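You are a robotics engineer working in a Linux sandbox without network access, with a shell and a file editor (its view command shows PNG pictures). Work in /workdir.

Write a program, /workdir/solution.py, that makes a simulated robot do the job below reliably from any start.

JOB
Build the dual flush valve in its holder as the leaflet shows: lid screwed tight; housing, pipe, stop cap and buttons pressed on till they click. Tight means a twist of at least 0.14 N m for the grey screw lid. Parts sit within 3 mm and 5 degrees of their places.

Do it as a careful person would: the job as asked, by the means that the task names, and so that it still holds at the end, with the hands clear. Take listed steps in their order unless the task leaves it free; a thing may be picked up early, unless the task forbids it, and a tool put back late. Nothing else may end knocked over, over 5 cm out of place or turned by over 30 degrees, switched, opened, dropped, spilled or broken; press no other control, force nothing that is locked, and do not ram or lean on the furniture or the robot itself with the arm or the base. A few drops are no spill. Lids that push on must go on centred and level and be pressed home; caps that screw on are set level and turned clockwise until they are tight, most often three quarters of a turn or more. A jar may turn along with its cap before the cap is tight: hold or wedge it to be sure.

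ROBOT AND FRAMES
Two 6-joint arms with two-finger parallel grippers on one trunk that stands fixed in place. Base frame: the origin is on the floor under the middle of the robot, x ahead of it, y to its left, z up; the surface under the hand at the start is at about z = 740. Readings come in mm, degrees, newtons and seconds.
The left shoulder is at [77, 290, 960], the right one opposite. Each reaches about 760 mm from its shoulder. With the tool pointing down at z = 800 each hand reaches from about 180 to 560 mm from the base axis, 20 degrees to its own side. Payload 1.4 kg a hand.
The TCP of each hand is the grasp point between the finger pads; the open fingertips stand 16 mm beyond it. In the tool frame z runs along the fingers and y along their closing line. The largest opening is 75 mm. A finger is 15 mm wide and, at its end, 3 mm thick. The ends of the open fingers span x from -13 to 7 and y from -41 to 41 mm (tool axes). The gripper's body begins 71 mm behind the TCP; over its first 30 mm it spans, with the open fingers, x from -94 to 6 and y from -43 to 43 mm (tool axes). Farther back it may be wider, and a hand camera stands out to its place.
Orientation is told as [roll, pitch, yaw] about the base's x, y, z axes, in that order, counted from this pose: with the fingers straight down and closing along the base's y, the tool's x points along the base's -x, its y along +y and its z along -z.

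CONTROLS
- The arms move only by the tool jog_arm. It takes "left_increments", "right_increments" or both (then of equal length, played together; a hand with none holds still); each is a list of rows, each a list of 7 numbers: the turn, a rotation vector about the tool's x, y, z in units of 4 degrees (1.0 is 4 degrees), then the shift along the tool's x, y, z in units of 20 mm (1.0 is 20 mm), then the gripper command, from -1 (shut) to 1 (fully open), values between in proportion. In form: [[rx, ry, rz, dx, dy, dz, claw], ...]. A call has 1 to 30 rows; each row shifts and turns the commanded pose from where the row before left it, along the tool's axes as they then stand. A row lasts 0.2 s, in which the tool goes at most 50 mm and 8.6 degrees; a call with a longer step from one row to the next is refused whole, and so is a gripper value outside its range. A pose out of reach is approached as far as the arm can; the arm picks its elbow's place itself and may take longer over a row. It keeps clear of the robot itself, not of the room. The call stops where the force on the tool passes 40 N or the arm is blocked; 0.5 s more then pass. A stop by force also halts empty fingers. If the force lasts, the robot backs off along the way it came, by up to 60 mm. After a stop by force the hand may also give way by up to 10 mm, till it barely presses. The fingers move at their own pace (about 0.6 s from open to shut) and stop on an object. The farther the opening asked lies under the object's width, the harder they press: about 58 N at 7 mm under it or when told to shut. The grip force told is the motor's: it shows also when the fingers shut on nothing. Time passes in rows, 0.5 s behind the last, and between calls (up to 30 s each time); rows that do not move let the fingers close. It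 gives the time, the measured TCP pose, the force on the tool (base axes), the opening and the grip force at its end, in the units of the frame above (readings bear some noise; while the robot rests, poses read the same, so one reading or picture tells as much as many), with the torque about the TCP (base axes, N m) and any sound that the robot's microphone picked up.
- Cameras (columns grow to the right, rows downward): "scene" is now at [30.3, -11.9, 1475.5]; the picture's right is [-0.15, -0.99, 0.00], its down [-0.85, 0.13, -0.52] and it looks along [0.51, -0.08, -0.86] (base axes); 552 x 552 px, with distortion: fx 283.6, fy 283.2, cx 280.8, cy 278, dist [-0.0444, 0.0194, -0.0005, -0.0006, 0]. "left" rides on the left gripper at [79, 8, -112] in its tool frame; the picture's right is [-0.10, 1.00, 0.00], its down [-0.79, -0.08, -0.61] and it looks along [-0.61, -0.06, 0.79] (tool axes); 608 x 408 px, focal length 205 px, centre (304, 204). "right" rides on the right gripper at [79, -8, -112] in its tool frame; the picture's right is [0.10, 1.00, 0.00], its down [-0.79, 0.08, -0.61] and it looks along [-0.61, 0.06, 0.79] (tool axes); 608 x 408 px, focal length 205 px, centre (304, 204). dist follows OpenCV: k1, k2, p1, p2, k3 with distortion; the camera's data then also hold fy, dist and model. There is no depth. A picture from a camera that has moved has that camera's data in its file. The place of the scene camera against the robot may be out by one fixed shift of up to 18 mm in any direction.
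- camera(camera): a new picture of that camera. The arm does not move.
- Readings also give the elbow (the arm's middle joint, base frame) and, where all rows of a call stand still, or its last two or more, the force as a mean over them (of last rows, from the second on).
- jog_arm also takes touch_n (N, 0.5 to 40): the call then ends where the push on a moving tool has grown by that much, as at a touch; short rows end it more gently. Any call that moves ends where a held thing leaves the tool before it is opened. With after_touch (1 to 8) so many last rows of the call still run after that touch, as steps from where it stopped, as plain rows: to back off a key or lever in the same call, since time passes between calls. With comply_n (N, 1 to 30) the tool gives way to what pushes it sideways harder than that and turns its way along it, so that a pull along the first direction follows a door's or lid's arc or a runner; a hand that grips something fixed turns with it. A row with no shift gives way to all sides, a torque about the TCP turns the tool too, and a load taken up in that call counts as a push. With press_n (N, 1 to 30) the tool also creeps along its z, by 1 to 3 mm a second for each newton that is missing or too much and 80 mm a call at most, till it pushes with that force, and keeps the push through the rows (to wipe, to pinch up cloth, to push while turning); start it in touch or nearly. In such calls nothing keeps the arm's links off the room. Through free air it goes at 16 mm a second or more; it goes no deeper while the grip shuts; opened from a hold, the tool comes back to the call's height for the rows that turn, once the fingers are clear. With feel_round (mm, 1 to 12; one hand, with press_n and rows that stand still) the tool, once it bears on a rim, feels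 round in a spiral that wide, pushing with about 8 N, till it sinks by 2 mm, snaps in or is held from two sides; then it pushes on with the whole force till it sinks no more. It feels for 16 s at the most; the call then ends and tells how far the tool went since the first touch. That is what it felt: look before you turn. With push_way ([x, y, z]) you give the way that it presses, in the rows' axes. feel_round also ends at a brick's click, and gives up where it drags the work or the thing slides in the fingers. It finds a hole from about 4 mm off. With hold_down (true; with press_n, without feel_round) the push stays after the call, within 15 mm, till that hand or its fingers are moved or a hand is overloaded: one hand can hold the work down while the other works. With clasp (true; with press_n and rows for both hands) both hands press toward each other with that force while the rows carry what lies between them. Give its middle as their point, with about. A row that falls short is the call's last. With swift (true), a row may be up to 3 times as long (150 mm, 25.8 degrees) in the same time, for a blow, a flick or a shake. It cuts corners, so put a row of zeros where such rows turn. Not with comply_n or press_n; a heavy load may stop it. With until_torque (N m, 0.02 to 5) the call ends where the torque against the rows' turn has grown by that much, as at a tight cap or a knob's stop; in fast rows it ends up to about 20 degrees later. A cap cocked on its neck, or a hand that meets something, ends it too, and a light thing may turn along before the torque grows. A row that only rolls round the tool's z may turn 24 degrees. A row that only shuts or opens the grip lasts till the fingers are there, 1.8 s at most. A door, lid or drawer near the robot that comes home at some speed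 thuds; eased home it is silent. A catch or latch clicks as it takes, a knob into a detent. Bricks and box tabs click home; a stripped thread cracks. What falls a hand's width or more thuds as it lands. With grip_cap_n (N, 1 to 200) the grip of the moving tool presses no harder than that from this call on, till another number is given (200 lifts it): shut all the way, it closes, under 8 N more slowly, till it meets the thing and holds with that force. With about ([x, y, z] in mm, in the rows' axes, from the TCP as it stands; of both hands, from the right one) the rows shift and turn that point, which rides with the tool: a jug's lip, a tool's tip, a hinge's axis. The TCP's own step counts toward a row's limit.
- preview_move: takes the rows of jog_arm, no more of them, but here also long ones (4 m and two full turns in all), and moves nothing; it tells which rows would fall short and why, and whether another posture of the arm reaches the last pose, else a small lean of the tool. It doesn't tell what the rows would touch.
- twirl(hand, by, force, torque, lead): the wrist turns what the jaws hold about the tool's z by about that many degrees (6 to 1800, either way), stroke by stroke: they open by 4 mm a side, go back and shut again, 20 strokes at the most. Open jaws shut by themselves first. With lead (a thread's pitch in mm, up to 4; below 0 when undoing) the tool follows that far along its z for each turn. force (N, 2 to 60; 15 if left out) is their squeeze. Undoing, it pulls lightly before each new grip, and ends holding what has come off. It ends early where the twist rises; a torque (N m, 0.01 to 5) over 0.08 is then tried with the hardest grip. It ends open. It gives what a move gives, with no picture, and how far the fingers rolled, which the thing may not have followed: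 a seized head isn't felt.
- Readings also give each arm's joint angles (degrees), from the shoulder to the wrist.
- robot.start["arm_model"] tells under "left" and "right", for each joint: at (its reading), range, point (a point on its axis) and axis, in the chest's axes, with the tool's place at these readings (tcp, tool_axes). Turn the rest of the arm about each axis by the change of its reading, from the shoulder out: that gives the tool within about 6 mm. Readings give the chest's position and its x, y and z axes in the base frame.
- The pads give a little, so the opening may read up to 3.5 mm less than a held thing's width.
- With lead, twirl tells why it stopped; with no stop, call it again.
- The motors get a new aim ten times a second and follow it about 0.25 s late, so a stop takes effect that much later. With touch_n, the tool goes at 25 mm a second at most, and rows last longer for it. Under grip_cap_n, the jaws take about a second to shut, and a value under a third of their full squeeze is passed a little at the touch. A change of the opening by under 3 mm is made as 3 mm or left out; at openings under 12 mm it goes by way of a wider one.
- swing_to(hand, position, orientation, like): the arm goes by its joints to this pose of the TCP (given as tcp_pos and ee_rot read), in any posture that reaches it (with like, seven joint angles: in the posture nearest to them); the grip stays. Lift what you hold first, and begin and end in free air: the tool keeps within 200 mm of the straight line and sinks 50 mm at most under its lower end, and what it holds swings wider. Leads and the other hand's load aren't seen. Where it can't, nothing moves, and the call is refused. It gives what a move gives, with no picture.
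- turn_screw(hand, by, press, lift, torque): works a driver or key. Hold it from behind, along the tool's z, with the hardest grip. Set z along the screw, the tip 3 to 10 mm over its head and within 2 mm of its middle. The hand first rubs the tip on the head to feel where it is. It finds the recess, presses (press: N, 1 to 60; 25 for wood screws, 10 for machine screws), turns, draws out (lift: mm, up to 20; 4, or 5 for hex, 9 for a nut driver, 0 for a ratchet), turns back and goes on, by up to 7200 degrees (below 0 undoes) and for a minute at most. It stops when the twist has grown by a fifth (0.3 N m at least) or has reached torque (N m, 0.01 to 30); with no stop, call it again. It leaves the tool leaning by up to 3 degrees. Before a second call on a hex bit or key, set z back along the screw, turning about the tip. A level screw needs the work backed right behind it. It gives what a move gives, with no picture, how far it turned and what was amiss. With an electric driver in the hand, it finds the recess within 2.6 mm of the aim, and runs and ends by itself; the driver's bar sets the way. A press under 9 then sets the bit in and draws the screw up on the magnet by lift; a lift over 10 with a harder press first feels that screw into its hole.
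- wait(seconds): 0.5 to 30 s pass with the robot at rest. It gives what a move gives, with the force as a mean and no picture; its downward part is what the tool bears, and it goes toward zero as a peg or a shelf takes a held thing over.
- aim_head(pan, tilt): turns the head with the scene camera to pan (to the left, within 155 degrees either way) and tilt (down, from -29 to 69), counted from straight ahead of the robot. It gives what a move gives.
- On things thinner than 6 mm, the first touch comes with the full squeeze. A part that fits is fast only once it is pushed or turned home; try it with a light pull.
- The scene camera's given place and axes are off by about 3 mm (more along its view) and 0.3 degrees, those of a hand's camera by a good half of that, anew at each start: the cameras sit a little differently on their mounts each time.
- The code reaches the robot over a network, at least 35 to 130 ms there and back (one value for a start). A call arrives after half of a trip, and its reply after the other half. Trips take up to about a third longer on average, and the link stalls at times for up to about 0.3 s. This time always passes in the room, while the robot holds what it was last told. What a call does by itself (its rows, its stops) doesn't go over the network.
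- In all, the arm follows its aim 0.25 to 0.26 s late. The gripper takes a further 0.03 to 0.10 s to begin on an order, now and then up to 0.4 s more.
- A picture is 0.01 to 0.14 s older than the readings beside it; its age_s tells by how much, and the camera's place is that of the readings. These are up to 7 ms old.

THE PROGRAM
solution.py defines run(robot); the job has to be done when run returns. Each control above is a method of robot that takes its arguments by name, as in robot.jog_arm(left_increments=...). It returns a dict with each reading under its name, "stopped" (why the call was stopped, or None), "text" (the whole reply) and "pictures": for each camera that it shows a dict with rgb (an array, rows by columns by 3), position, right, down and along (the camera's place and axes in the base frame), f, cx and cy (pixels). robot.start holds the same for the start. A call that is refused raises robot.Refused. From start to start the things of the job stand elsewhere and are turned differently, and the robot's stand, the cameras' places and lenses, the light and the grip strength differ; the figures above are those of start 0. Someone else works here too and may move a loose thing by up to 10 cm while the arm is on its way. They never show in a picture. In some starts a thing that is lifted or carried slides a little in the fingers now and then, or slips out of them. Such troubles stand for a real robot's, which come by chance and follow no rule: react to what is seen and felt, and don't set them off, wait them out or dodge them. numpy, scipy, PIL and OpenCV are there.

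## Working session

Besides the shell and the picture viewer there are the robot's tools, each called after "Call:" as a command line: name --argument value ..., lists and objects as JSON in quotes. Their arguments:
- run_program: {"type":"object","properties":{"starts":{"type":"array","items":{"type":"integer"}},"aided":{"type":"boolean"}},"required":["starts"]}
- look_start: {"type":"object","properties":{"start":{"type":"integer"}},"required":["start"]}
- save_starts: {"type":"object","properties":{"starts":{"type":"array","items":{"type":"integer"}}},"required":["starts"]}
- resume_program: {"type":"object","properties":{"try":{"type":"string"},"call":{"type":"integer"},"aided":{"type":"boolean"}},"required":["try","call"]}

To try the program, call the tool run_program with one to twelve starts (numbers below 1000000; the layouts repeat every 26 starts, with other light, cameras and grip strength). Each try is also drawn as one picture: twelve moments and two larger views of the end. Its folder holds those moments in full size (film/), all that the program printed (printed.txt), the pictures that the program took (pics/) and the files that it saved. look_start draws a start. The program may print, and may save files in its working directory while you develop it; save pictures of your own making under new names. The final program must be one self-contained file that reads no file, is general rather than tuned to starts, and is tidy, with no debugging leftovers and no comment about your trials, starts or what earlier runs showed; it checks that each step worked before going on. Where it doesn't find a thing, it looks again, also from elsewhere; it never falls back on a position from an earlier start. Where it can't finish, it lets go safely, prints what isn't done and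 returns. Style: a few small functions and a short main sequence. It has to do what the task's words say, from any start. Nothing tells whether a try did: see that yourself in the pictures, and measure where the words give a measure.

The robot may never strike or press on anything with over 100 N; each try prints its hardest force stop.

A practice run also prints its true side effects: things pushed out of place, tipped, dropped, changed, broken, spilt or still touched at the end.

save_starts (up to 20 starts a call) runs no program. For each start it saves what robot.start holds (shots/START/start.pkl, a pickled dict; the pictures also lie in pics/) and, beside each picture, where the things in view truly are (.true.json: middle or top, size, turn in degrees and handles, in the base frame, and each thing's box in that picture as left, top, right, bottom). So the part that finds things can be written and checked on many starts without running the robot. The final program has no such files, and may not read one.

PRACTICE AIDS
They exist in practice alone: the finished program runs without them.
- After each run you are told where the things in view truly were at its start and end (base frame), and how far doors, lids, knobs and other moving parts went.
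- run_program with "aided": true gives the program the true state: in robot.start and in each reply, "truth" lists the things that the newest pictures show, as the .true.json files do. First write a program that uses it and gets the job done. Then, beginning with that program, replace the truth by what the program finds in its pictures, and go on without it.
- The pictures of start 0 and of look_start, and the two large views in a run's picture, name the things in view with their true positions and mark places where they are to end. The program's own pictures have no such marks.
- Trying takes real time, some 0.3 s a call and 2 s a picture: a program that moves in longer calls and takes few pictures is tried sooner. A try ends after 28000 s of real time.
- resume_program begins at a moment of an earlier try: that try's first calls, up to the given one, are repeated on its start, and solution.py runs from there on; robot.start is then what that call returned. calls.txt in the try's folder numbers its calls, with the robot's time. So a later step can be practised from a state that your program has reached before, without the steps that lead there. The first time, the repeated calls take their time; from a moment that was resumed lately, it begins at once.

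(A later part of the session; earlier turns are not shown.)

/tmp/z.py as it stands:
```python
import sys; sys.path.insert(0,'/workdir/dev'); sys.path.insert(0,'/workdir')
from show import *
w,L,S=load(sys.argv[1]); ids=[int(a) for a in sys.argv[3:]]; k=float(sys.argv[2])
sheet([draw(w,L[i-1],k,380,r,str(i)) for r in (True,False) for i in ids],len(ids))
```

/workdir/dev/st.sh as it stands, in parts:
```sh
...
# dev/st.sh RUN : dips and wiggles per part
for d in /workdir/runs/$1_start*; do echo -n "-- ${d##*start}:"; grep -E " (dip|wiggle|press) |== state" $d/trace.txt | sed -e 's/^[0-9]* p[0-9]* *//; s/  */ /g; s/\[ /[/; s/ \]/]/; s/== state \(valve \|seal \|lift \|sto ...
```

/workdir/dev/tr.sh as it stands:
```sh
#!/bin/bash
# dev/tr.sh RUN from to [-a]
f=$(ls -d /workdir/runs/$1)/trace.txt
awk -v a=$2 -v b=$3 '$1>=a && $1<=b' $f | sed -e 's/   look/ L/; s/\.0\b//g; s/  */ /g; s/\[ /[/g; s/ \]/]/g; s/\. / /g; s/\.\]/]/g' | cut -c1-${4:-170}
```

View /workdir/v/b.png

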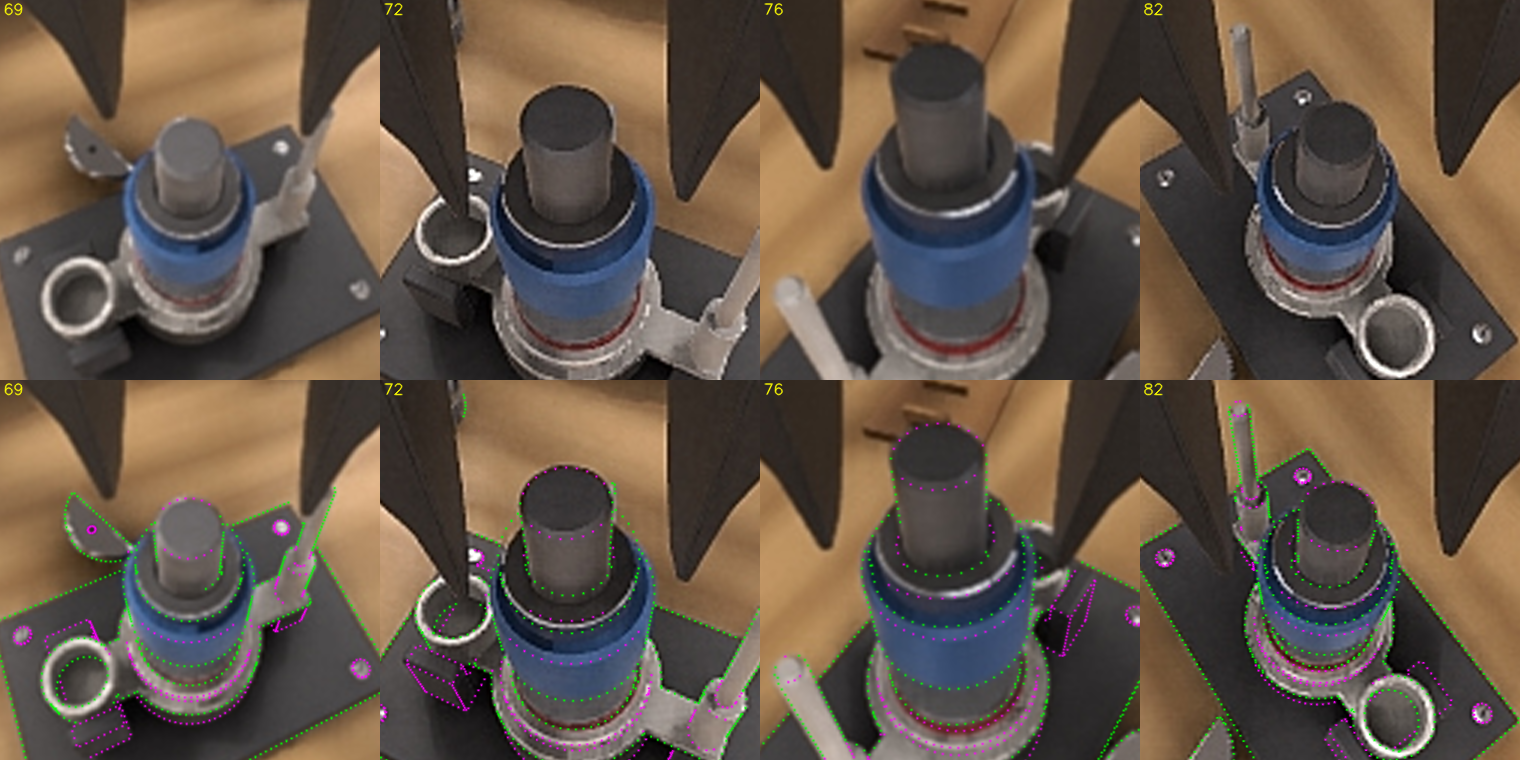

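View /workdir/v/a.png

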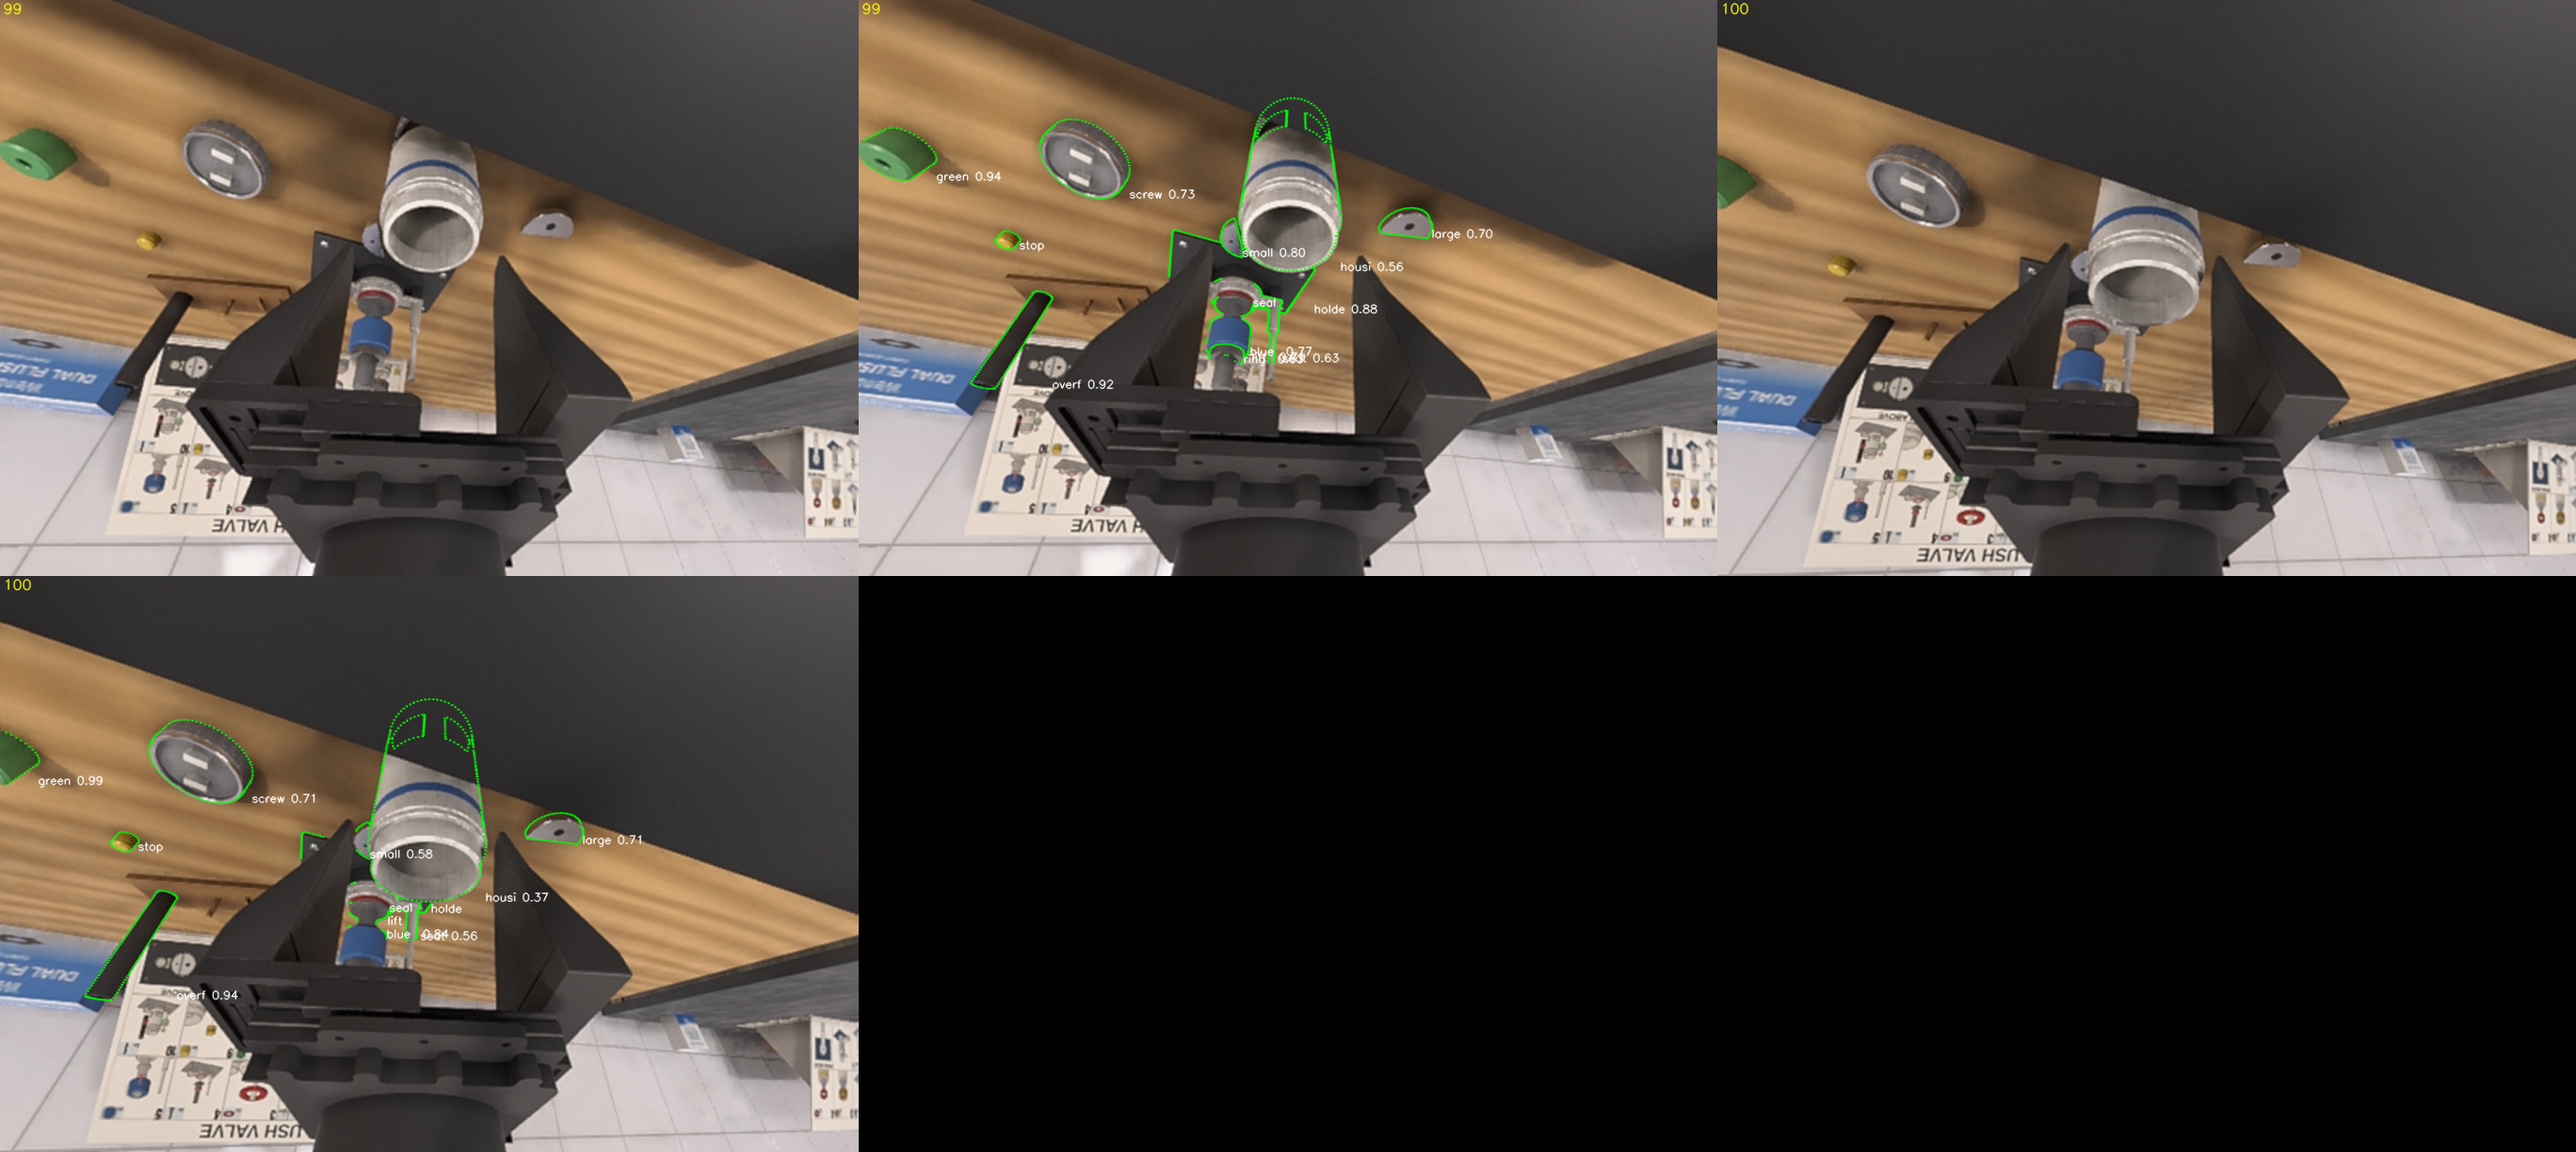

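```bash
cd /workdir && dev/tr.sh 029_start68 690 830 160; sed -n 95,272p src/a_geometry.py
```

```text
691 p166 L large button 0.85 base 0.76 gap 26 err [6.2 -0.8 4.2] true [347, -27, 781] 1 0.00
697 p166 plan large button right tilt 0 [0 0 12.5] False
700 p167 L large button 0.85 base None gap 64 JUMP 9.15 err [8.7 2.4 -1.3] true [352, -31, 748] 0 0.00
703 p168 L large button 0.79 base None gap 64 err [7.8 2.4 -0.1] true [352, -31, 748] 0 0.00
706 p169 L large button 0.68 base None gap 64 err [7.9 2.4 -0.3] true [352, -31, 748] 0 0.00
709 p170 L large button 0.75 base None gap 48 err [7.1 2.6 0.3] true [351, -31, 779] 1 0.00
711 p171 L large button 0.69 base 0.67 gap 48 off [0.2 -2.8 26.2] err [5 -1.3 -1.1] true [498, -89, 928] 5 -92.00
713 p171 settle [-0.4 1.9 13.5] x2
714 p172 L large button 0.65 base 0.55 gap 48 off [-0.1 1.3 13.1] err [5.5 -1.3 -2] true [497, -85, 916] 4 -92.00
719 p172 settle [0.5 -0.1 10.5] x5
720 p173 L large button 0.65 base 0.58 gap 48 off [0.4 -0.5 10.2] err [5 -1.2 -1.9] true [498, -87, 913] 4 -92.00
725 p173 settle [0.3 0.1 10.8] x5
726 p174 L large button 0.63 base 0.61 gap 48 off [0.7 0.1 10.7] err [5.2 -0.6 -2.3] true [498, -87, 914] 4 -92.00
727 p174 dip [-0 -0.7 4.7]
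728 p174 slide [1 0.1 2.1]
729 p175 L large button 0.68 base 0.65 gap 48 off [0.6 0.2 1.6] err [5.1 -1.5 -2.5] true [498, -86, 905] 4 -92.00
730 p175 slide [0.7 0.5 1.6]
732 p175 press [1 1.1 2.2] False
734 p175 press [-0.1 0.5 1.3] False
736 p175 press [0.7 0.6 2] False
737 p175 said ['heard: thud']
739 p176 L large button 0.46 base 0.72 gap 58 off [1 0.1 -0.6] err [-141.7 -127.6 149.2] true [645, 40, 751] 51 -8.00
741 p177 L large button 0.44 base 0.76 gap 58 off [1 0.1 -0.6] err [-141.7 -127.6 149.2] true [645, 40, 751] 51 -8.00
741 p177 PRINT Trying again: the large button does not click.
743 p177 plan large button right tilt 23 [0 0 13.6] False
745 p178 L large button 0.67 base 0.62 gap 64 off [1.8 -2.1 -1] err [-140.9 -129.8 148.8] true [645, 40, 751] 51 -8.00
748 p179 L large button 0.67 base 0.67 gap 64 off [1.8 -2.3 -0.9] err [-140.8 -130 148.8] true [645, 40, 751] 51 -8.00
750 p180 L large button 0.64 base 0.62 gap 64 off [1.6 -2.2 -1] err [-140.9 -130 148.8] true [645, 40, 751] 51 -8.00
752 p180 slide [0.8 -2 -1.1]
754 p180 press [-0.3 -1.4 -1.7] False
756 p180 press [1 -2.2 -0.4] False
758 p180 press [0.9 -2.3 -0.4] False
761 p181 L large button 0.76 base 0.69 gap 55 JUMP 12.14 off [-0.6 0.7 12] err [-143 -126.9 161.7] true [645, 40, 751] 51 -8.00
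763 p182 L large button 0.77 base 0.63 gap 55 off [-0.7 0.5 11.3] err [-143.1 -127.2 161] true [645, 40, 751] 51 -8.00
763 p182 PRINT Trying again: the large button does not click.
766 p182 plan large button right tilt 23 [0 0 13.6] False
768 p183 L large button 0.74 base 0.55 gap 65 off [0 0.3 11.7] err [-142.4 -127.3 161.4] true [645, 40, 751] 51 -8.00
771 p184 L large button 0.72 base 0.53 gap 65 off [-0.3 0.4 10.6] err [-142.5 -127.2 160.3] true [645, 40, 751] 51 -8.00
773 p185 L large button 0.72 base 0.51 gap 65 off [-0.5 0.4 10.1] err [-142.7 -127.2 159.7] true [645, 40, 751] 51 -8.00
776 p185 PRINT Trying again: the fingers missed the large button.
781 p186 plan large button right tilt 23 [0 0 13.6] False
783 p187 L large button 0.64 base 0.62 gap 64 JUMP 13.96 off [-0.1 0.4 -9.9] err [-142.8 -127.3 140] true [645, 40, 751] 51 -8.00
786 p188 L large button 0.56 base 0.67 gap 64 off [0.1 0.4 -10] err [-142.6 -127.2 139.9] true [645, 40, 751] 51 -8.00
788 p189 L large button 0.59 base 0.71 gap 64 off [-0.2 0.5 -9.8] err [-142.8 -127.3 140.2] true [645, 40, 751] 51 -8.00
791 p189 PRINT Trying again: the fingers missed the large button.
796 p190 plan large button right tilt 23 [10.5 0 14.5] [365.3 -30]
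798 p191 L large button 0.64 base 0.75 gap 43 off [-12.6 -1.6 1] err [-154.5 -130 151.7] true [645, 40, 751] 51 -8.00
801 p192 L large button 0.54 base 0.73 gap 43 off [-12 -1.3 0.3] err [-154 -129.9 151.2] true [645, 40, 751] 51 -8.00
811 p193 L large button 0.73 base 0.79 gap 42 JUMP 5.91 err [-156.2 -130.6 152.4] true [645, 40, 751] 51 -8.00
823 p193 PRINT Trying again: the fingers missed the large button.
828 p194 plan large button right tilt 30 [0 0 13.7] False
830 p195 L large button 0.79 base 0.24 gap 64 JUMP 18.90 off [9.3 -6.3 -5.9] err [-131.9 -132.8 143] true [645, 40, 751] 51 -8.00


def heading(v):
    return np.degrees(np.arctan2(v[..., 1], v[..., 0]))


def angle_between(a, b):
    return np.degrees(np.arccos(np.clip((unit(a) * unit(b)).sum(-1), -1, 1)))


def tilt_of(T):
    return angle_between(T[..., :3, 2], UP)


# ---------------------------------------------------------------- solids

def spaced(span, step=2.5):
    count = max(2, int(span / step + 0.6))
    return (np.arange(count)[:, None] + 0.5) / count


def edge_rows(points, along, face_a, face_b, bevel):
    """Edge samples as rows of point, tangent, the two faces' normals and the edge's radius."""
    return np.c_[np.hstack(np.broadcast_arrays(points, along, face_a, face_b)), np.full(len(points), bevel)]


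def slab(z, dz, z0, z1):
    a, b = (z0 - z) / (dz + 1e-12), (z1 - z) / (dz + 1e-12)
    return np.maximum(np.minimum(a, b), 0), np.minimum(np.maximum(a, b), 1)


class Round:
    """Upright cylinder, with a bore if `hole` is given."""

    def __init__(self, radius, z0, z1, hole=0.0, x=0.0, y=0.0, bevel=0.4):
        self.radius, self.z0, self.z1, self.hole, self.bevel = radius, z0, z1, hole, bevel
        self.centre = np.array([x, y, 0.0])

    def edges(self):
        rows = []
        for radius, side, bevel in ((self.radius, 1, self.bevel), (self.hole, -1, 0.4)):
            if radius > 0:
                a = 2 * np.pi * spaced(max(2 * np.pi * radius, 35))
                out = np.c_[np.cos(a), np.sin(a), 0 * a]
                for z, up in ((self.z0, -1), (self.z1, 1)):
                    core = self.centre + out * (radius - side * bevel) + UP * (z - up * bevel)
                    rows.append(edge_rows(core, np.cross(UP, out), side * out, up * UP, bevel))
        return np.vstack(rows)

    def limbs(self, eye):
        """The two lines where the wall turns away from the eye."""
        d = eye - self.centre
        middle, half = np.arctan2(d[1], d[0]), np.arccos(min(1, self.radius / max(length(d[:2]), 1e-6)))
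        height = self.z1 - self.z0 - 2 * self.bevel
        if height < 3 or half == 0:
            return np.zeros((0, 13))
        line = self.centre + UP * (self.z0 + self.bevel + height * spaced(height))
        outs = [np.array([np.cos(a), np.sin(a), 0]) for a in (middle - half, middle + half)]
        return np.vstack([edge_rows(line + out * self.radius, UP, out + unit(d), out - unit(d), 0) for out in outs])

    def hides(self, p, d, slack):
        """Which segments from p to p + d pass through the solid, shrunk by slack."""
        p = p - self.centre
        lo, hi = slab(p[:, 2], d[:, 2], self.z0 + slack, self.z1 - slack)
        a, b = (d[:, :2] ** 2).sum(1) + 1e-9, (p[:, :2] * d[:, :2]).sum(1)
        miss = (p[:, :2] ** 2).sum(1) - b * b / a
        half = np.sqrt(np.maximum((self.radius - slack) ** 2 - miss, 0) / a)
        lo, hi = np.maximum(lo, -b / a - half), np.minimum(hi, -b / a + half)
        if not self.hole:
            return lo < hi
        half = np.sqrt(np.maximum((self.hole + slack) ** 2 - miss, 0) / a)
        return (lo < hi) & ((lo < -b / a - half) | (hi > -b / a + half))

    def sideways(self, p):
        r = length((p - self.centre)[..., :2])
        return np.maximum(r - self.radius, self.hole - r if self.hole else -1e3)


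class Prism:
    """Upright prism over a convex outline that is listed anticlockwise."""

    def __init__(self, outline, z0, z1, bevel=0.4):
        self.corners = np.c_[np.array(outline, float), np.zeros(len(outline))]
        self.sides = np.roll(self.corners, -1, 0) - self.corners
        self.normals = unit(np.cross(self.sides, UP))
        self.offsets = (self.normals * self.corners).sum(1)
        self.z0, self.z1, self.bevel = z0, z1, bevel

    def edges(self):
        rows, b = [], self.bevel
        for corner, side, out, before in zip(self.corners, self.sides, self.normals, np.roll(self.normals, 1, 0)):
            line = corner + side * spaced(length(side)) - b * out
            rows += [edge_rows(line + UP * (z - up * b), unit(side), out, up * UP, b)
                     for z, up in ((self.z0, -1), (self.z1, 1))]
            if out @ before < 0.8:
                z = self.z0 + (self.z1 - self.z0) * spaced(self.z1 - self.z0)
                rows.append(edge_rows(corner - b * (out + before) / (1 + out @ before) + UP * z, UP, out, before, b))
        return np.vstack(rows)

    def limbs(self, eye):
        return np.zeros((0, 13))

    def hides(self, p, d, slack):
        lo, hi = slab(p[:, 2], d[:, 2], self.z0 + slack, self.z1 - slack)
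        rate = d @ self.normals.T + 1e-12
        cut = (self.offsets - slack - p @ self.normals.T) / rate
        return np.maximum(lo, np.where(rate < 0, cut, 0).max(1)) < np.minimum(hi, np.where(rate > 0, cut, 1).min(1))

    def sideways(self, p):
        return (p @ self.normals.T - self.offsets).max(-1)


def box(x0, x1, y0, y1, z0, z1, bevel=0.4, yaw=0):
    corners = np.array([(x0, y0, 0), (x1, y0, 0), (x1, y1, 0), (x0, y1, 0)], float)
    return Prism(apply(at(yaw=yaw), corners)[:, :2], z0, z1, bevel)


def segment(radius, chord, z0, z1):
    """The piece of a disc that lies beyond x = chord."""
    a = np.arccos(chord / radius) * np.linspace(-1, 1, 14)
    return Prism(radius * np.c_[np.cos(a), np.sin(a)], z0, z1)


class Shape:
    """A union of solids."""

    def __init__(self, *solids):
        self.solids = solids
        rows = np.vstack([s.edges() for s in solids])
        self.rows = rows[~self.seams(rows)]
        self.low, self.high = self.rows[:, :3].min(0) - 1, self.rows[:, :3].max(0) + 1
        self.middle = (self.low + self.high) / 2
        self.reach = length(self.rows[:, :3] - self.middle).max() + 1
        self.size = np.median(self.high - self.low) / 2

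    def distance(self, p):
        return np.min([np.maximum(s.sideways(p), np.maximum(s.z0 - p[..., 2], p[..., 2] - s.z1))
                       for s in self.solids], axis=0)

    def seams(self, rows):
        """Which edges don't show, as another solid carries a face on. Those with no bevel are painted, and do."""
        a, b, bevel = rows[:, 6:9], rows[:, 9:12], rows[:, 12:]
        corner = rows[:, :3] + bevel * (a + b)
        flush = [(self.distance(corner + 0.8 * on - 0.6 * out) < 0) & (self.distance(corner + 0.8 * on + 0.6 * out) > 0)
                 for on, out in ((a, b), (b, a))]
        return np.any(flush, axis=0) & (bevel[:, 0] > 0)

    @cached_property
    def cloud(self):
        """Points just under the surface, about 4 mm apart, in random order."""
        count = int(np.prod(self.high - self.low).clip(4e4, 3e5))
        points = np.random.default_rng(0).uniform(self.low, self.high, (count, 3))
        points = points[np.abs(self.distance(points) + 0.4) < 0.4]
        return points[np.sort(np.unique((points // 4).astype(int), axis=0, return_index=True)[1])]

    def hides(self, p, eye, slack=0.3):
        """Which points the shape hides from the eye."""
        d = eye - p
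        t = np.clip(((self.middle - p) * d).sum(1) / (d * d).sum(1), 0, 1)
        near = np.flatnonzero(length(p + t[:, None] * d - self.middle) < self.reach - min(slack, 0))
        hidden = np.zeros(len(p), bool)
        for solid in self.solids if len(near) else ():
            hidden[near] |= solid.hides(p[near], d[near], slack)
        return hidden

    def outline(self, eye):
        """Edge points seen from the eye, their normals across the line of sight, and which lie on the silhouette."""
        rows = np.vstack([self.rows] + [s.limbs(eye) for s in self.solids])
        p, along, a, b, bevel = rows[:, :3], rows[:, 3:6], rows[:, 6:9], rows[:, 9:12], rows[:, 12:]
        sight = unit(eye - p)
        facing = ((a * sight).sum(1) > 0).astype(int) + ((b * sight).sum(1) > 0)
        across = np.cross(along, sight)
        normal = unit(across) * np.sign((across * (a + b)).sum(1, keepdims=True) + 1e-9)
        p = p + bevel * np.where(facing[:, None] == 1, normal, unit(a + b))
        seen = (facing > 0) & (length(across) > 0.25)
        seen[seen] = ~self.hides((p + 0.6 * bevel * unit(a + b))[seen], eye)
        p, normal = p[seen], normal[seen]
        return p, normal, ~self.hides(2 * p - eye + 0.9 * normal, eye, 0)
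```

```bash
cd /workdir && python /tmp/z.py 029_start68 3 171 175 176 180
```

```text
(no output)
```

View /workdir/v/a.png

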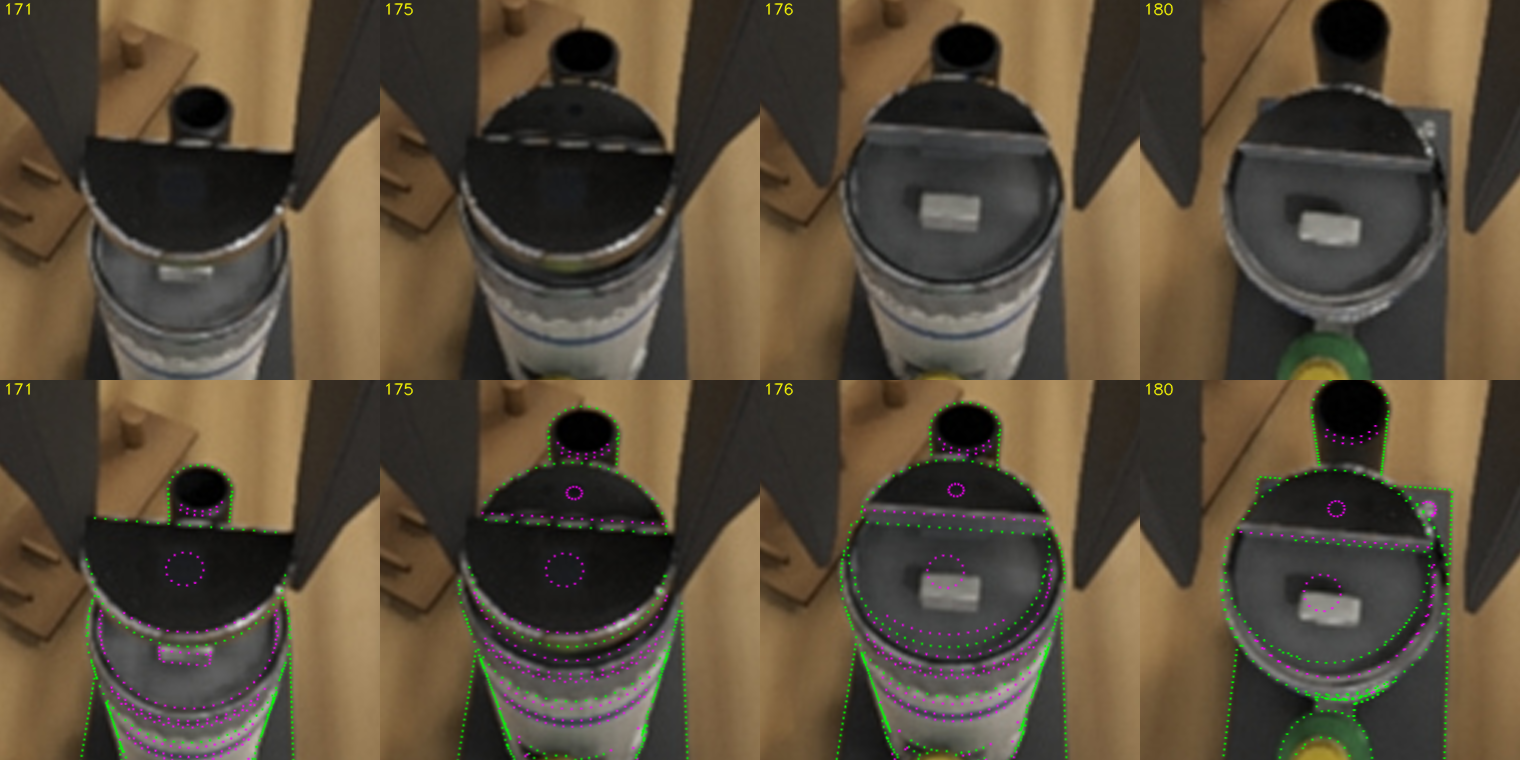

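```bash
cd /workdir && dev/tr.sh 029_start66 525 712 150
```

```text
527 p133 L large button 0.89 base None gap 64 JUMP 13.01 err [-0.4 16.4 4.7] true [591, -33, 748] 0 -92.00
531 p134 L large button 0.98 base None gap 64 JUMP 48.17 err [3.3 -0.9 12.6] true [587, -34, 748] 0 -102.00
531 p134 PRINT Trying again: the large button lies differently.
534 p134 plan large button right tilt 51 [0 0 15.3] [455.3 -465]
536 p135 L large button 0.29 base None gap 64 err [3.4 -1 12.6] true [587, -34, 748] 0 -102.00
536 p135 PRINT Trying again: the large button is not where it was.
543 p137 plan large button right tilt 38 [0 0 15.2] False
545 p138 L large button 0.04 base None gap 64 err [7.1 73.2 3.9] true [581, -92, 748] 0 -103.00
545 p138 PRINT Trying again: the large button is not where it was.
550 p139 plan large button right tilt 23 [0 0 13.6] False
553 p140 L large button 0.78 base None gap 64 JUMP 6.24 err [3 16.6 4.5] true [581, -92, 748] 0 -103.00
557 p141 L large button 0.88 base None gap 64 err [3.2 16.2 4.2] true [581, -92, 748] 0 -103.00
560 p142 L large button 0.79 base None gap 64 err [3 16.1 4.6] true [581, -92, 748] 0 -103.00
563 p143 L large button 0.86 base None gap 47 err [2.9 16.1 4.2] true [578, -92, 779] 1 -103.00
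565 p144 L large button 0.77 base 0.87 gap 47 off [-4.6 -1.2 26.1] err [4.9 12.5 5] true [441, -91, 922] 8 -86.00
567 p144 settle [0.1 0.1 15.3] x2
568 p145 L large button 0.76 base 0.87 gap 47 off [0 0.2 15.3] err [4.1 11.8 5.3] true [446, -89, 911] 7 -85.00
572 p145 settle [0.6 0.2 11.9] x4
573 p146 L large button 0.77 base 0.85 gap 47 off [1 0.5 11.8] err [4 12.1 4.8] true [447, -89, 908] 7 -85.00
574 p146 settle [0.3 -0.1 10.6] x1
575 p147 L large button 0.90 base 0.74 gap 47 off [0.1 -0.3 10.4] err [4.2 12.3 4.3] true [446, -90, 907] 7 -85.00
576 p147 dip [-0.3 0.6 9.8]
577 p147 slide [3.5 2.8 10.2]
578 p148 L large button 0.79 base 0.43 gap 47 off [3.7 2.6 10.9] err [3.6 11.7 5.2] true [450, -87, 907] 10 -85.00
581 p148 settle [0.4 -0.1 10.9] x3
582 p149 L large button 0.74 base 0.80 gap 47 off [0.5 -0.1 11] err [4.6 11.5 3] true [446, -89, 909] 8 -85.00
583 p149 dip [-0 1.6 8.1]
584 p149 slide [3.5 3.1 8.3]
585 p150 L large button 0.67 base 0.51 gap 47 off [3.2 3.3 8] err [4.2 12.3 2.3] true [449, -87, 907] 10 -85.00
586 p150 wiggle [-0.3 0.8 7.5]
587 p151 L large button 0.86 base 0.69 gap 47 off [0.1 0.8 8.4] err [4.2 12.2 3.5] true [446, -89, 906] 8 -84.00
594 p151 settle [0.2 -0.9 10.3] x7
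595 p152 L large button 0.84 base 0.71 gap 47 off [0.2 -1.4 10] err [4.4 12.1 3] true [446, -91, 908] 8 -84.00
596 p152 settle [0.7 -0.7 10.5] x1
597 p153 L large button 0.82 base 0.79 gap 47 off [0.6 -1 10.5] err [4.8 11.5 3.6] true [446, -90, 908] 8 -85.00
598 p153 dip [1.1 -0.8 7.8]
599 p153 slide [4.6 1.7 8.1]
600 p154 L large button 0.83 base 0.57 gap 47 off [4.3 2.5 8.3] err [4.4 11.7 3.6] true [450, -87, 906] 9 -84.00
607 p154 settle [0.5 0.9 11.6] x7
608 p155 L large button 0.72 base 0.68 gap 47 off [0.4 1.1 11.6] err [4.6 11.6 3.6] true [446, -88, 909] 8 -84.00
609 p155 dip [-0.1 1.6 8.7]
610 p155 slide [2.4 3.5 8.7]
611 p156 L large button 0.84 base 0.54 gap 47 off [2.6 3.5 8.5] err [4.8 11.5 2.9] true [448, -86, 907] 10 -84.00
612 p156 wiggle [0.4 1.5 8.3]
613 p157 L large button 0.82 base 0.67 gap 47 off [0.4 1.7 9.4] err [4.5 12 4.5] true [446, -88, 906] 8 -84.00
618 p157 settle [0.6 -0.1 10.3] x5
619 p158 L large button 0.87 base 0.77 gap 47 off [1.1 -1.3 9.6] err [4.4 11.2 3.6] true [447, -90, 907] 8 -85.00
620 p158 settle [1.2 0.1 10.2] x1
621 p159 L large button 0.82 base 0.83 gap 47 off [1.5 0.2 10.7] err [4.8 11.7 4.7] true [447, -89, 907] 8 -84.00
622 p159 dip [1.8 0.7 9.2]
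623 p159 slide [4.7 2.7 9.6]
624 p160 L large button 0.82 base 0.58 gap 47 off [3.9 3.1 8.9] err [4 11.4 3.1] true [450, -86, 907] 9 -84.00
629 p160 settle [-0.2 -0.2 10.8] x5
630 p161 L large button 0.75 base 0.77 gap 47 off [0.2 0.2 10.9] err [4.5 11.7 3.9] true [446, -89, 908] 8 -85.00
638 p161 settle [-0.8 0.2 10.4] x8
639 p162 L large button 0.87 base 0.79 gap 47 off [-0.9 0 10.1] err [4.4 11.5 3.1] true [445, -89, 908] 8 -84.00
640 p162 dip [-0.4 0.3 8.6]
641 p162 slide [0.1 2.1 8.4]
642 p163 L large button 0.82 base 0.64 gap 47 off [0.4 1.7 8.7] err [4.7 11.7 3] true [446, -88, 907] 10 -84.00
643 p163 wiggle [0 -0.3 8.5]
644 p164 L large button 0.90 base 0.83 gap 47 off [-0.2 0.3 9.1] err [5 11.7 3.2] true [445, -89, 907] 9 -84.00
649 p164 settle [0.4 -1.8 11.1] x5
650 p165 L large button 0.85 base 0.78 gap 47 off [0.5 -2.5 10.8] err [4.8 12 3.8] true [446, -92, 908] 8 -85.00
653 p165 settle [0.4 -1.2 9.9] x3
654 p166 L large button 0.83 base 0.81 gap 47 off [0.4 -1.3 9.8] err [4.6 11.2 3.9] true [446, -90, 907] 8 -84.00
655 p166 dip [0.8 -1.3 8.2]
656 p166 slide [4.6 2 8.3]
657 p167 L large button 0.85 base 0.45 gap 47 off [4.5 2.7 8.7] err [4.6 12 4] true [450, -87, 906] 9 -84.00
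662 p167 settle [0.3 1.8 11] x5
663 p168 L large button 0.84 base 0.83 gap 47 off [0.5 1.6 10.1] err [4.8 12.2 3.1] true [446, -88, 908] 8 -85.00
665 p168 settle [0.1 1.5 11.4] x2
666 p169 L large button 0.80 base 0.81 gap 47 off [0.2 1.6 11.1] err [4.4 12.2 3.1] true [446, -88, 909] 8 -84.00
667 p169 dip [0.1 1.8 8.8]
668 p169 slide [1.7 4.1 8]
669 p170 L large button 0.86 base 0.60 gap 47 off [1.4 3.7 9.1] err [3.7 11.8 3.6] true [448, -86, 907] 11 -85.00
670 p170 wiggle [0.3 0.5 9]
671 p171 L large button 0.88 base 0.85 gap 47 off [0.4 1.5 9.5] err [4.6 11.9 3.6] true [446, -88, 907] 9 -85.00
671 p171 PRINT Trying again: the large button does not go on.
674 p171 slide [-2 1.3 43.2]
676 p172 L large button 0.72 base None gap 47 err [7.6 11.2 4.2] true [406, -280, 780] 8 -105.00
682 p172 plan large button right tilt 0 [0 0 12.5] False
684 p173 L large button 0.64 base None gap 64 err [6.7 12 3.9] true [407, -279, 748] 0 -105.00
687 p174 L large button 0.62 base None gap 64 err [6.7 12.1 3.9] true [407, -279, 748] 0 -105.00
689 p175 L large button 0.74 base None gap 64 err [6.9 12.1 3.9] true [407, -279, 748] 0 -105.00
692 p176 L large button 0.74 base None gap 47 err [7.2 11.7 2.9] true [407, -278, 787] 1 -106.00
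694 p177 L large button 0.69 base 0.68 gap 47 off [-1.1 1.4 30.1] err [4.1 11 1.1] true [445, -87, 930] 1 -86.00
695 p177 settle [-1.3 -1 15.3] x1
696 p178 L large button 0.70 base 0.67 gap 47 off [-0.7 -1.6 15.4] err [4.5 11.8 1.4] true [445, -91, 915] 2 -85.00
699 p178 settle [0.5 0.1 10.8] x3
700 p179 L large button 0.73 base 0.70 gap 47 off [0.5 -0.2 10.5] err [3.6 11.1 1.6] true [447, -89, 910] 2 -85.00
701 p179 dip [0 -0.4 4.3]
702 p179 slide [0.2 -0.4 2.8]
703 p180 L large button 0.74 base 0.66 gap 47 off [0.1 -0.3 2.6] err [4.2 11 0.7] true [446, -89, 903] 2 -85.00
704 p180 slide [0 -0.2 1.7]
705 p180 said ['heard: snap']
706 p180 press [1.1 -0.5 -1.9] True
709 p181 L large button 0.63 base 0.66 gap 57 off [0.1 -0.6 2.4] err [4.2 10.9 5.4] true [446, -89, 898] 0 -85.00
711 p182 L large button 0.77 base 0.65 gap 57 off [-0.4 -0.9 2.6] err [3.9 10.8 5.3] true [446, -89, 898] 0 -85.00
712 p182 PRINT The valve is built.
```

```bash
cd /workdir && for s in "68 96 195" "65 80 150" "61 86 125"; do set -- $s; echo "-- $1"; dev/tr.sh 029_start$1 $2 $3 150 | sed 's/ L seal washer/ L/'; done
```

```text
-- 68
99 p33 settle [1.7 1.6 4.3] x4
114 p34 L 0.84 base 0.68 gap 56 off [1.4 1.3 1.3] err [6.1 1.2 -1.2] true [498, -98, 782] 5 -160.00
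116 p35 L 0.84 base 0.78 gap 56 off [1.5 1.5 1.4] err [6.1 1.3 -1.1] true [498, -98, 782] 5 -160.00
116 p35 PRINT Trying again: the seal washer does not sit right.
119 p35 plan seal washer right tilt 23 [0 0 5] False
122 p36 L 0.83 base 0.74 gap 58 off [1.3 2.3 1.5] err [5.8 2.1 -0.9] true [498, -98, 782] 5 -160.00
125 p37 L 0.85 base 0.72 gap 58 off [1.4 2.3 1.6] err [5.8 2.2 -0.9] true [498, -98, 782] 5 -160.00
127 p38 L 0.89 base 0.71 gap 58 off [1.3 2.3 1.6] err [5.8 2.1 -0.8] true [498, -98, 782] 5 -160.00
130 p38 PRINT Trying again: the fingers missed the seal washer.
135 p39 plan seal washer right tilt 38 [0 0 5.7] False
137 p40 L 0.93 base 0.70 gap 60 off [2.5 2.8 1.5] err [5.9 2.7 -1] true [499, -98, 782] 5 -162.00
140 p41 L 0.91 base 0.74 gap 60 off [2.7 3 1.3] err [6.1 2.8 -1.2] true [499, -98, 782] 5 -162.00
143 p42 L 0.95 base 0.74 gap 60 off [2.5 2.8 1.5] err [5.9 2.7 -1] true [499, -98, 782] 5 -162.00
146 p42 PRINT Trying again: the fingers missed the seal washer.
151 p43 plan seal washer right tilt 38 [0 0 5.7] False
153 p44 L 0.93 base 0.78 gap 59 off [2.4 2.8 1.4] err [5.9 2.7 -1] true [499, -98, 782] 5 -162.00
156 p45 L 0.93 base 0.73 gap 59 off [2.5 2.9 1.3] err [6 2.8 -1.2] true [499, -98, 782] 5 -162.00
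158 p46 L 0.96 base 0.77 gap 59 off [2.4 2.8 1.4] err [5.9 2.7 -1] true [499, -98, 782] 5 -162.00
161 p46 PRINT Trying again: the fingers missed the seal washer.
166 p47 plan seal washer right tilt 15 [-0 0 4.5] False
168 p48 L 0.89 base 0.78 gap 59 off [1.7 2.5 2.1] err [5.2 2.3 -0.4] true [499, -98, 782] 5 -162.00
171 p49 L 0.82 base 0.75 gap 59 off [1.8 2.6 1.7] err [5.2 2.5 -0.7] true [499, -98, 782] 5 -162.00
173 p50 L 0.88 base 0.71 gap 59 off [1.8 2.6 1.8] err [5.2 2.4 -0.6] true [499, -98, 782] 5 -162.00
176 p50 PRINT Trying again: the fingers missed the seal washer.
181 p51 plan seal washer right tilt 15 [0 0 4.5] False
183 p52 L 0.77 base 0.80 gap 59 off [3.4 1.2 2.4] err [5.9 2 -0.1] true [500, -99, 782] 6 -161.00
187 p53 L 0.83 base 0.76 gap 59 off [3.1 1.4 1.9] err [5.7 2.3 -0.6] true [500, -99, 782] 6 -161.00
189 p54 L 0.78 base 0.69 gap 59 off [3.1 1.5 1.9] err [5.7 2.3 -0.6] true [500, -99, 782] 6 -161.00
-- 65
87 p27 settle [1.5 1.6 4.9] x8
97 p27 said ['stopped in row 2 (right hand): the held thing left the tool; the commanded pose is now the measured one']
98 p27 PRINT Trying again: stopped in row 2 (right hand): the held thing left the tool; the commanded pose is now the measured one.
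101 p27 plan seal washer right tilt 15 [0 0 4.5] False
104 p28 L 0.88 base 0.76 gap 59 JUMP 3.91 off [0.6 -1.3 2.7] err [10.3 -1.5 2.3] true [497, -51, 780] 0 -114.00
108 p29 L 0.95 base 0.75 gap 59 off [0.2 -0.8 1.3] err [10 -1.1 0.9] true [497, -51, 780] 0 -114.00
112 p30 L 0.88 base 0.72 gap 59 off [-0.1 -0.5 0.6] err [9.6 -0.8 0.2] true [497, -51, 780] 0 -114.00
115 p30 PRINT Trying again: the fingers missed the seal washer.
120 p31 plan seal washer right tilt 15 [-0 0 4.5] False
122 p32 L 0.86 base 0.76 gap 58 off [0.4 0.8 -1.5] err [10.1 -0.7 -1.8] true [497, -50, 780] 0 -116.00
125 p33 L 0.87 base 0.70 gap 58 off [0.3 1 -1.7] err [10 -0.5 -2] true [497, -50, 780] 0 -116.00
128 p34 L 0.71 base 0.72 gap 58 off [0.1 0.8 -1.5] err [10.8 -0.6 -1.8] true [496, -50, 780] 0 -115.00
131 p34 PRINT Trying again: the fingers missed the seal washer.
136 p35 == state lift tube
136 p35 plan lift tube right tilt 128 [0 0 51] [401.5 -313.1]
138 p36 L lift tube 0.83 base None gap 36 err [9.7 -0.4 -0.4] true [622, -73, 755] 97 -96.00
141 p37 L lift tube 0.77 base None gap 36 err [9.5 -0.4 -0.4] true [622, -73, 755] 97 -96.00
143 p38 L lift tube 0.74 base None gap 36 err [9.5 -0.4 -0.4] true [622, -73, 755] 97 -96.00
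146 p39 L lift tube 0.88 base None gap 19 err [10.2 -1.5 -0.2] true [618, -72, 782] 97 -96.00
148 p40 L lift tube 0.87 base None gap 19 err [9.2 -0.9 -0.1] true [387, -357, 787] 97 175.00
-- 61
87 p27 L None base 0.80 gap 42 off [-2.6 -2.5 69.1] err [0.1 -4.1 0] true [444, -103, 849] 1 -58.00
89 p27 settle [-0.8 0.5 53.5] x2
90 p28 L None base 0.83 gap 42 off [-1 0.7 53.7] err [-0.4 -4.9 0.6] true [446, -99, 833] 0 -59.00
91 p28 slide [1.8 1.3 19.8]
93 p28 settle [1.6 0.5 11.8] x2
94 p29 L None base 0.84 gap 44 off [1.4 0.6 11.7] err [-1 -5 0.6] true [449, -99, 791] 1 -58.00
95 p29 settle [2.2 2.6 4.9] x1
102 p30 L 0.83 base 0.79 gap 56 off [1.9 1.8 1.5] err [-1.4 -5.6 -0.7] true [449, -98, 782] 5 -57.00
104 p31 L 0.91 base 0.82 gap 56 off [2.1 2.1 1.5] err [-1.3 -5.5 -0.7] true [449, -98, 782] 5 -57.00
104 p31 PRINT Trying again: the seal washer does not sit right.
107 p31 plan seal washer right tilt 15 [0 0 4.5] False
109 p32 L 0.89 base 0.81 gap 58 off [2.2 2.1 1.4] err [-1.2 -5.5 -0.7] true [449, -98, 782] 5 -57.00
112 p33 L 0.82 base 0.79 gap 58 off [2.3 1.9 1.3] err [-1.2 -5.6 -0.9] true [449, -98, 782] 5 -57.00
114 p34 L 0.82 base 0.79 gap 58 off [2.3 1.9 1.3] err [-1.2 -5.6 -0.9] true [449, -98, 782] 5 -57.00
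117 p34 PRINT Trying again: the fingers missed the seal washer.
122 p35 plan seal washer right tilt 23 [0 0 5] False
124 p36 L 0.84 base 0.76 gap 59 off [2 2.8 1.7] err [-1.4 -5.7 -0.7] true [449, -97, 782] 5 -57.00
```

```bash
cd /workdir && sed -n '94,103p;114,118p' runs/029_start61/calls.txt | cut -c1-260; dev/tr.sh 029_start68 189 205 150 | sed 's/ L seal washer/ L/'; dev/tr.sh 029_start61 124 150 150 | sed 's/ L seal washer/ L/'; for d in runs/02[89]_start*; do echo -n "${d##*start}: "; awk '/state seal washer/,/state lift tube/' $d/trace.txt | grep -E "plan|look.*gap 56|settle" | sed -e 's/^[0-9]* p[0-9]* *//; s/  */ /g' | awk '/^plan/{printf "%s t%s | ",$4,$6} /^settle/{s=$0} /^look/{if(!n++){sub(/.*off/,"off");sub(/err.*true/,"");print s, $0}}' | head -1 | cut -c1-150; done
```

```text
94 248.8 s camera
95 251.8 s jog_arm
96 253.1 s jog_arm
97 253.9 s swing_to
98 256.7 s jog_arm
99 259.0 s jog_arm
100 260.2 s jog_arm
101 261.1 s swing_to
102 261.2 s camera
103 264.6 s jog_arm
114 282.2 s camera
115 284.5 s jog_arm
116 285.7 s jog_arm
117 286.6 s swing_to
118 287.6 s jog_arm
189 p54 L 0.78 base 0.69 gap 59 off [3.1 1.5 1.9] err [5.7 2.3 -0.6] true [500, -99, 782] 6 -161.00
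205 p55 L 0.88 base 0.71 gap 56 off [0.1 0.3 -0.2] err [5.4 2 -0.7] true [497, -100, 780] 0 -160.00
124 p36 L 0.84 base 0.76 gap 59 off [2 2.8 1.7] err [-1.4 -5.7 -0.7] true [449, -97, 782] 5 -57.00
128 p37 L 0.76 base 0.72 gap 59 off [1.8 2.9 1.5] err [-1.5 -5.7 -0.9] true [449, -97, 782] 5 -57.00
130 p38 L 0.83 base 0.69 gap 59 off [1.9 2.8 1.7] err [-1.5 -5.8 -0.9] true [449, -97, 782] 5 -57.00
142 p39 L 0.87 base 0.65 gap 56 off [0.2 0.1 -0.5] err [-1.3 -5.7 -1] true [447, -100, 780] 0 -56.00
144 p40 L 0.88 base 0.76 gap 56 off [0.3 -0 -0.5] err [-1.3 -4.7 -1] true [447, -101, 780] 0 -55.00
144 p40 == state lift tube
144 p40 plan lift tube right tilt 15 [0 0 52.5] False
146 p41 L lift tube 0.80 base 0.75 gap 37 err [-1.4 -5.7 -1.6] true [558, -291, 788] 0 32.00
149 p42 L lift tube 0.78 base None gap 37 err [-1.4 -5.8 -1.6] true [558, -291, 788] 0 32.00
10: right t30 | settle [-2.6 -0. 5.7] x6 off [-0.8 -0.1 1.9]  [495.0, 2.0, 782.0] 5 39.00
11: right t0 | settle [3. 0.6 5.4] x4 off [-0.5 -0.1 -0.4]  [446.0, -50.0, 780.0] 0 83.00
12: right t15 | settle [ 2.5 -0.5 4.2] x4 off [-0.1 -0.4 -0. ]  [497.0, -150.0, 780.0] 0 -158.00
15: right t15 | settle [-1.7 3.1 5.4] x6 off [ 2.5 -3.3 1.7]  [424.0, -143.0, 782.0] 6 -30.00
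3: right t0 | settle [2.3 1.9 5.9] x2 off [-0.1 0.3 -0.8]  [447.0, 0.0, 780.0] 0 68.00
5: right t7 | settle [2.4 1.9 4.8] x4 off [-0.6 -0.1 -1.4]  [496.0, -150.0, 780.0] 0 -63.00
8: right t15 | settle [-2.8 1.3 4.8] x1 off [-0.2 0.3 0.2]  [497.0, -200.0, 780.0] 0 -22.00
9: right t7 | settle [2.6 1.4 4.8] x4 off [-0.3 -0.3 -0.5]  [446.0, -101.0, 780.0] 0 -80.00
52: right t0 | settle [2.9 2. 5.4] x2 off [-0.5 -0.5 0.2]  [447.0, -51.0, 780.0] 0 113.00
53: right t7 | settle [2.9 1.7 5.7] x4 off [-0.9 -0.3 -0.8]  [446.0, -50.0, 780.0] 0 -37.00
54: right t0 | settle [2.1 1.1 4. ] x4 off [-0.1 0.4 -0.8]  [446.0, -150.0, 780.0] 0 174.00
56: right t0 | settle [2.6 1.5 4.4] x4 off [-0.4 0.1 -0.8]  [396.0, 0.0, 780.0] 0 104.00
58: right t15 | settle [1.5 1.9 5. ] x3 off [-0.2 -0.4 -0.1]  [446.0, -50.0, 780.0] 0 174.00
59: left t23 | settle [ 3.6 -0.3 6.1] x5 off [ 0.5 -0.3 0.2]  [448.0, 49.0, 780.0] 0 -132.00
61: right t7 | settle [2.2 2.6 4.9] x1 off [1.9 1.8 1.5]  [449.0, -98.0, 782.0] 5 -57.00
65: right t15 | right t15 | right t15 | 
66: right t7 | settle [2.1 1.5 5.1] x3 off [-0.6 -0.2 -0.7]  [446.0, -100.0, 780.0] 0 -137.00
68: right t15 | settle [1.7 1.6 4.3] x4 off [1.4 1.3 1.3]  [498.0, -98.0, 782.0] 5 -160.00
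```

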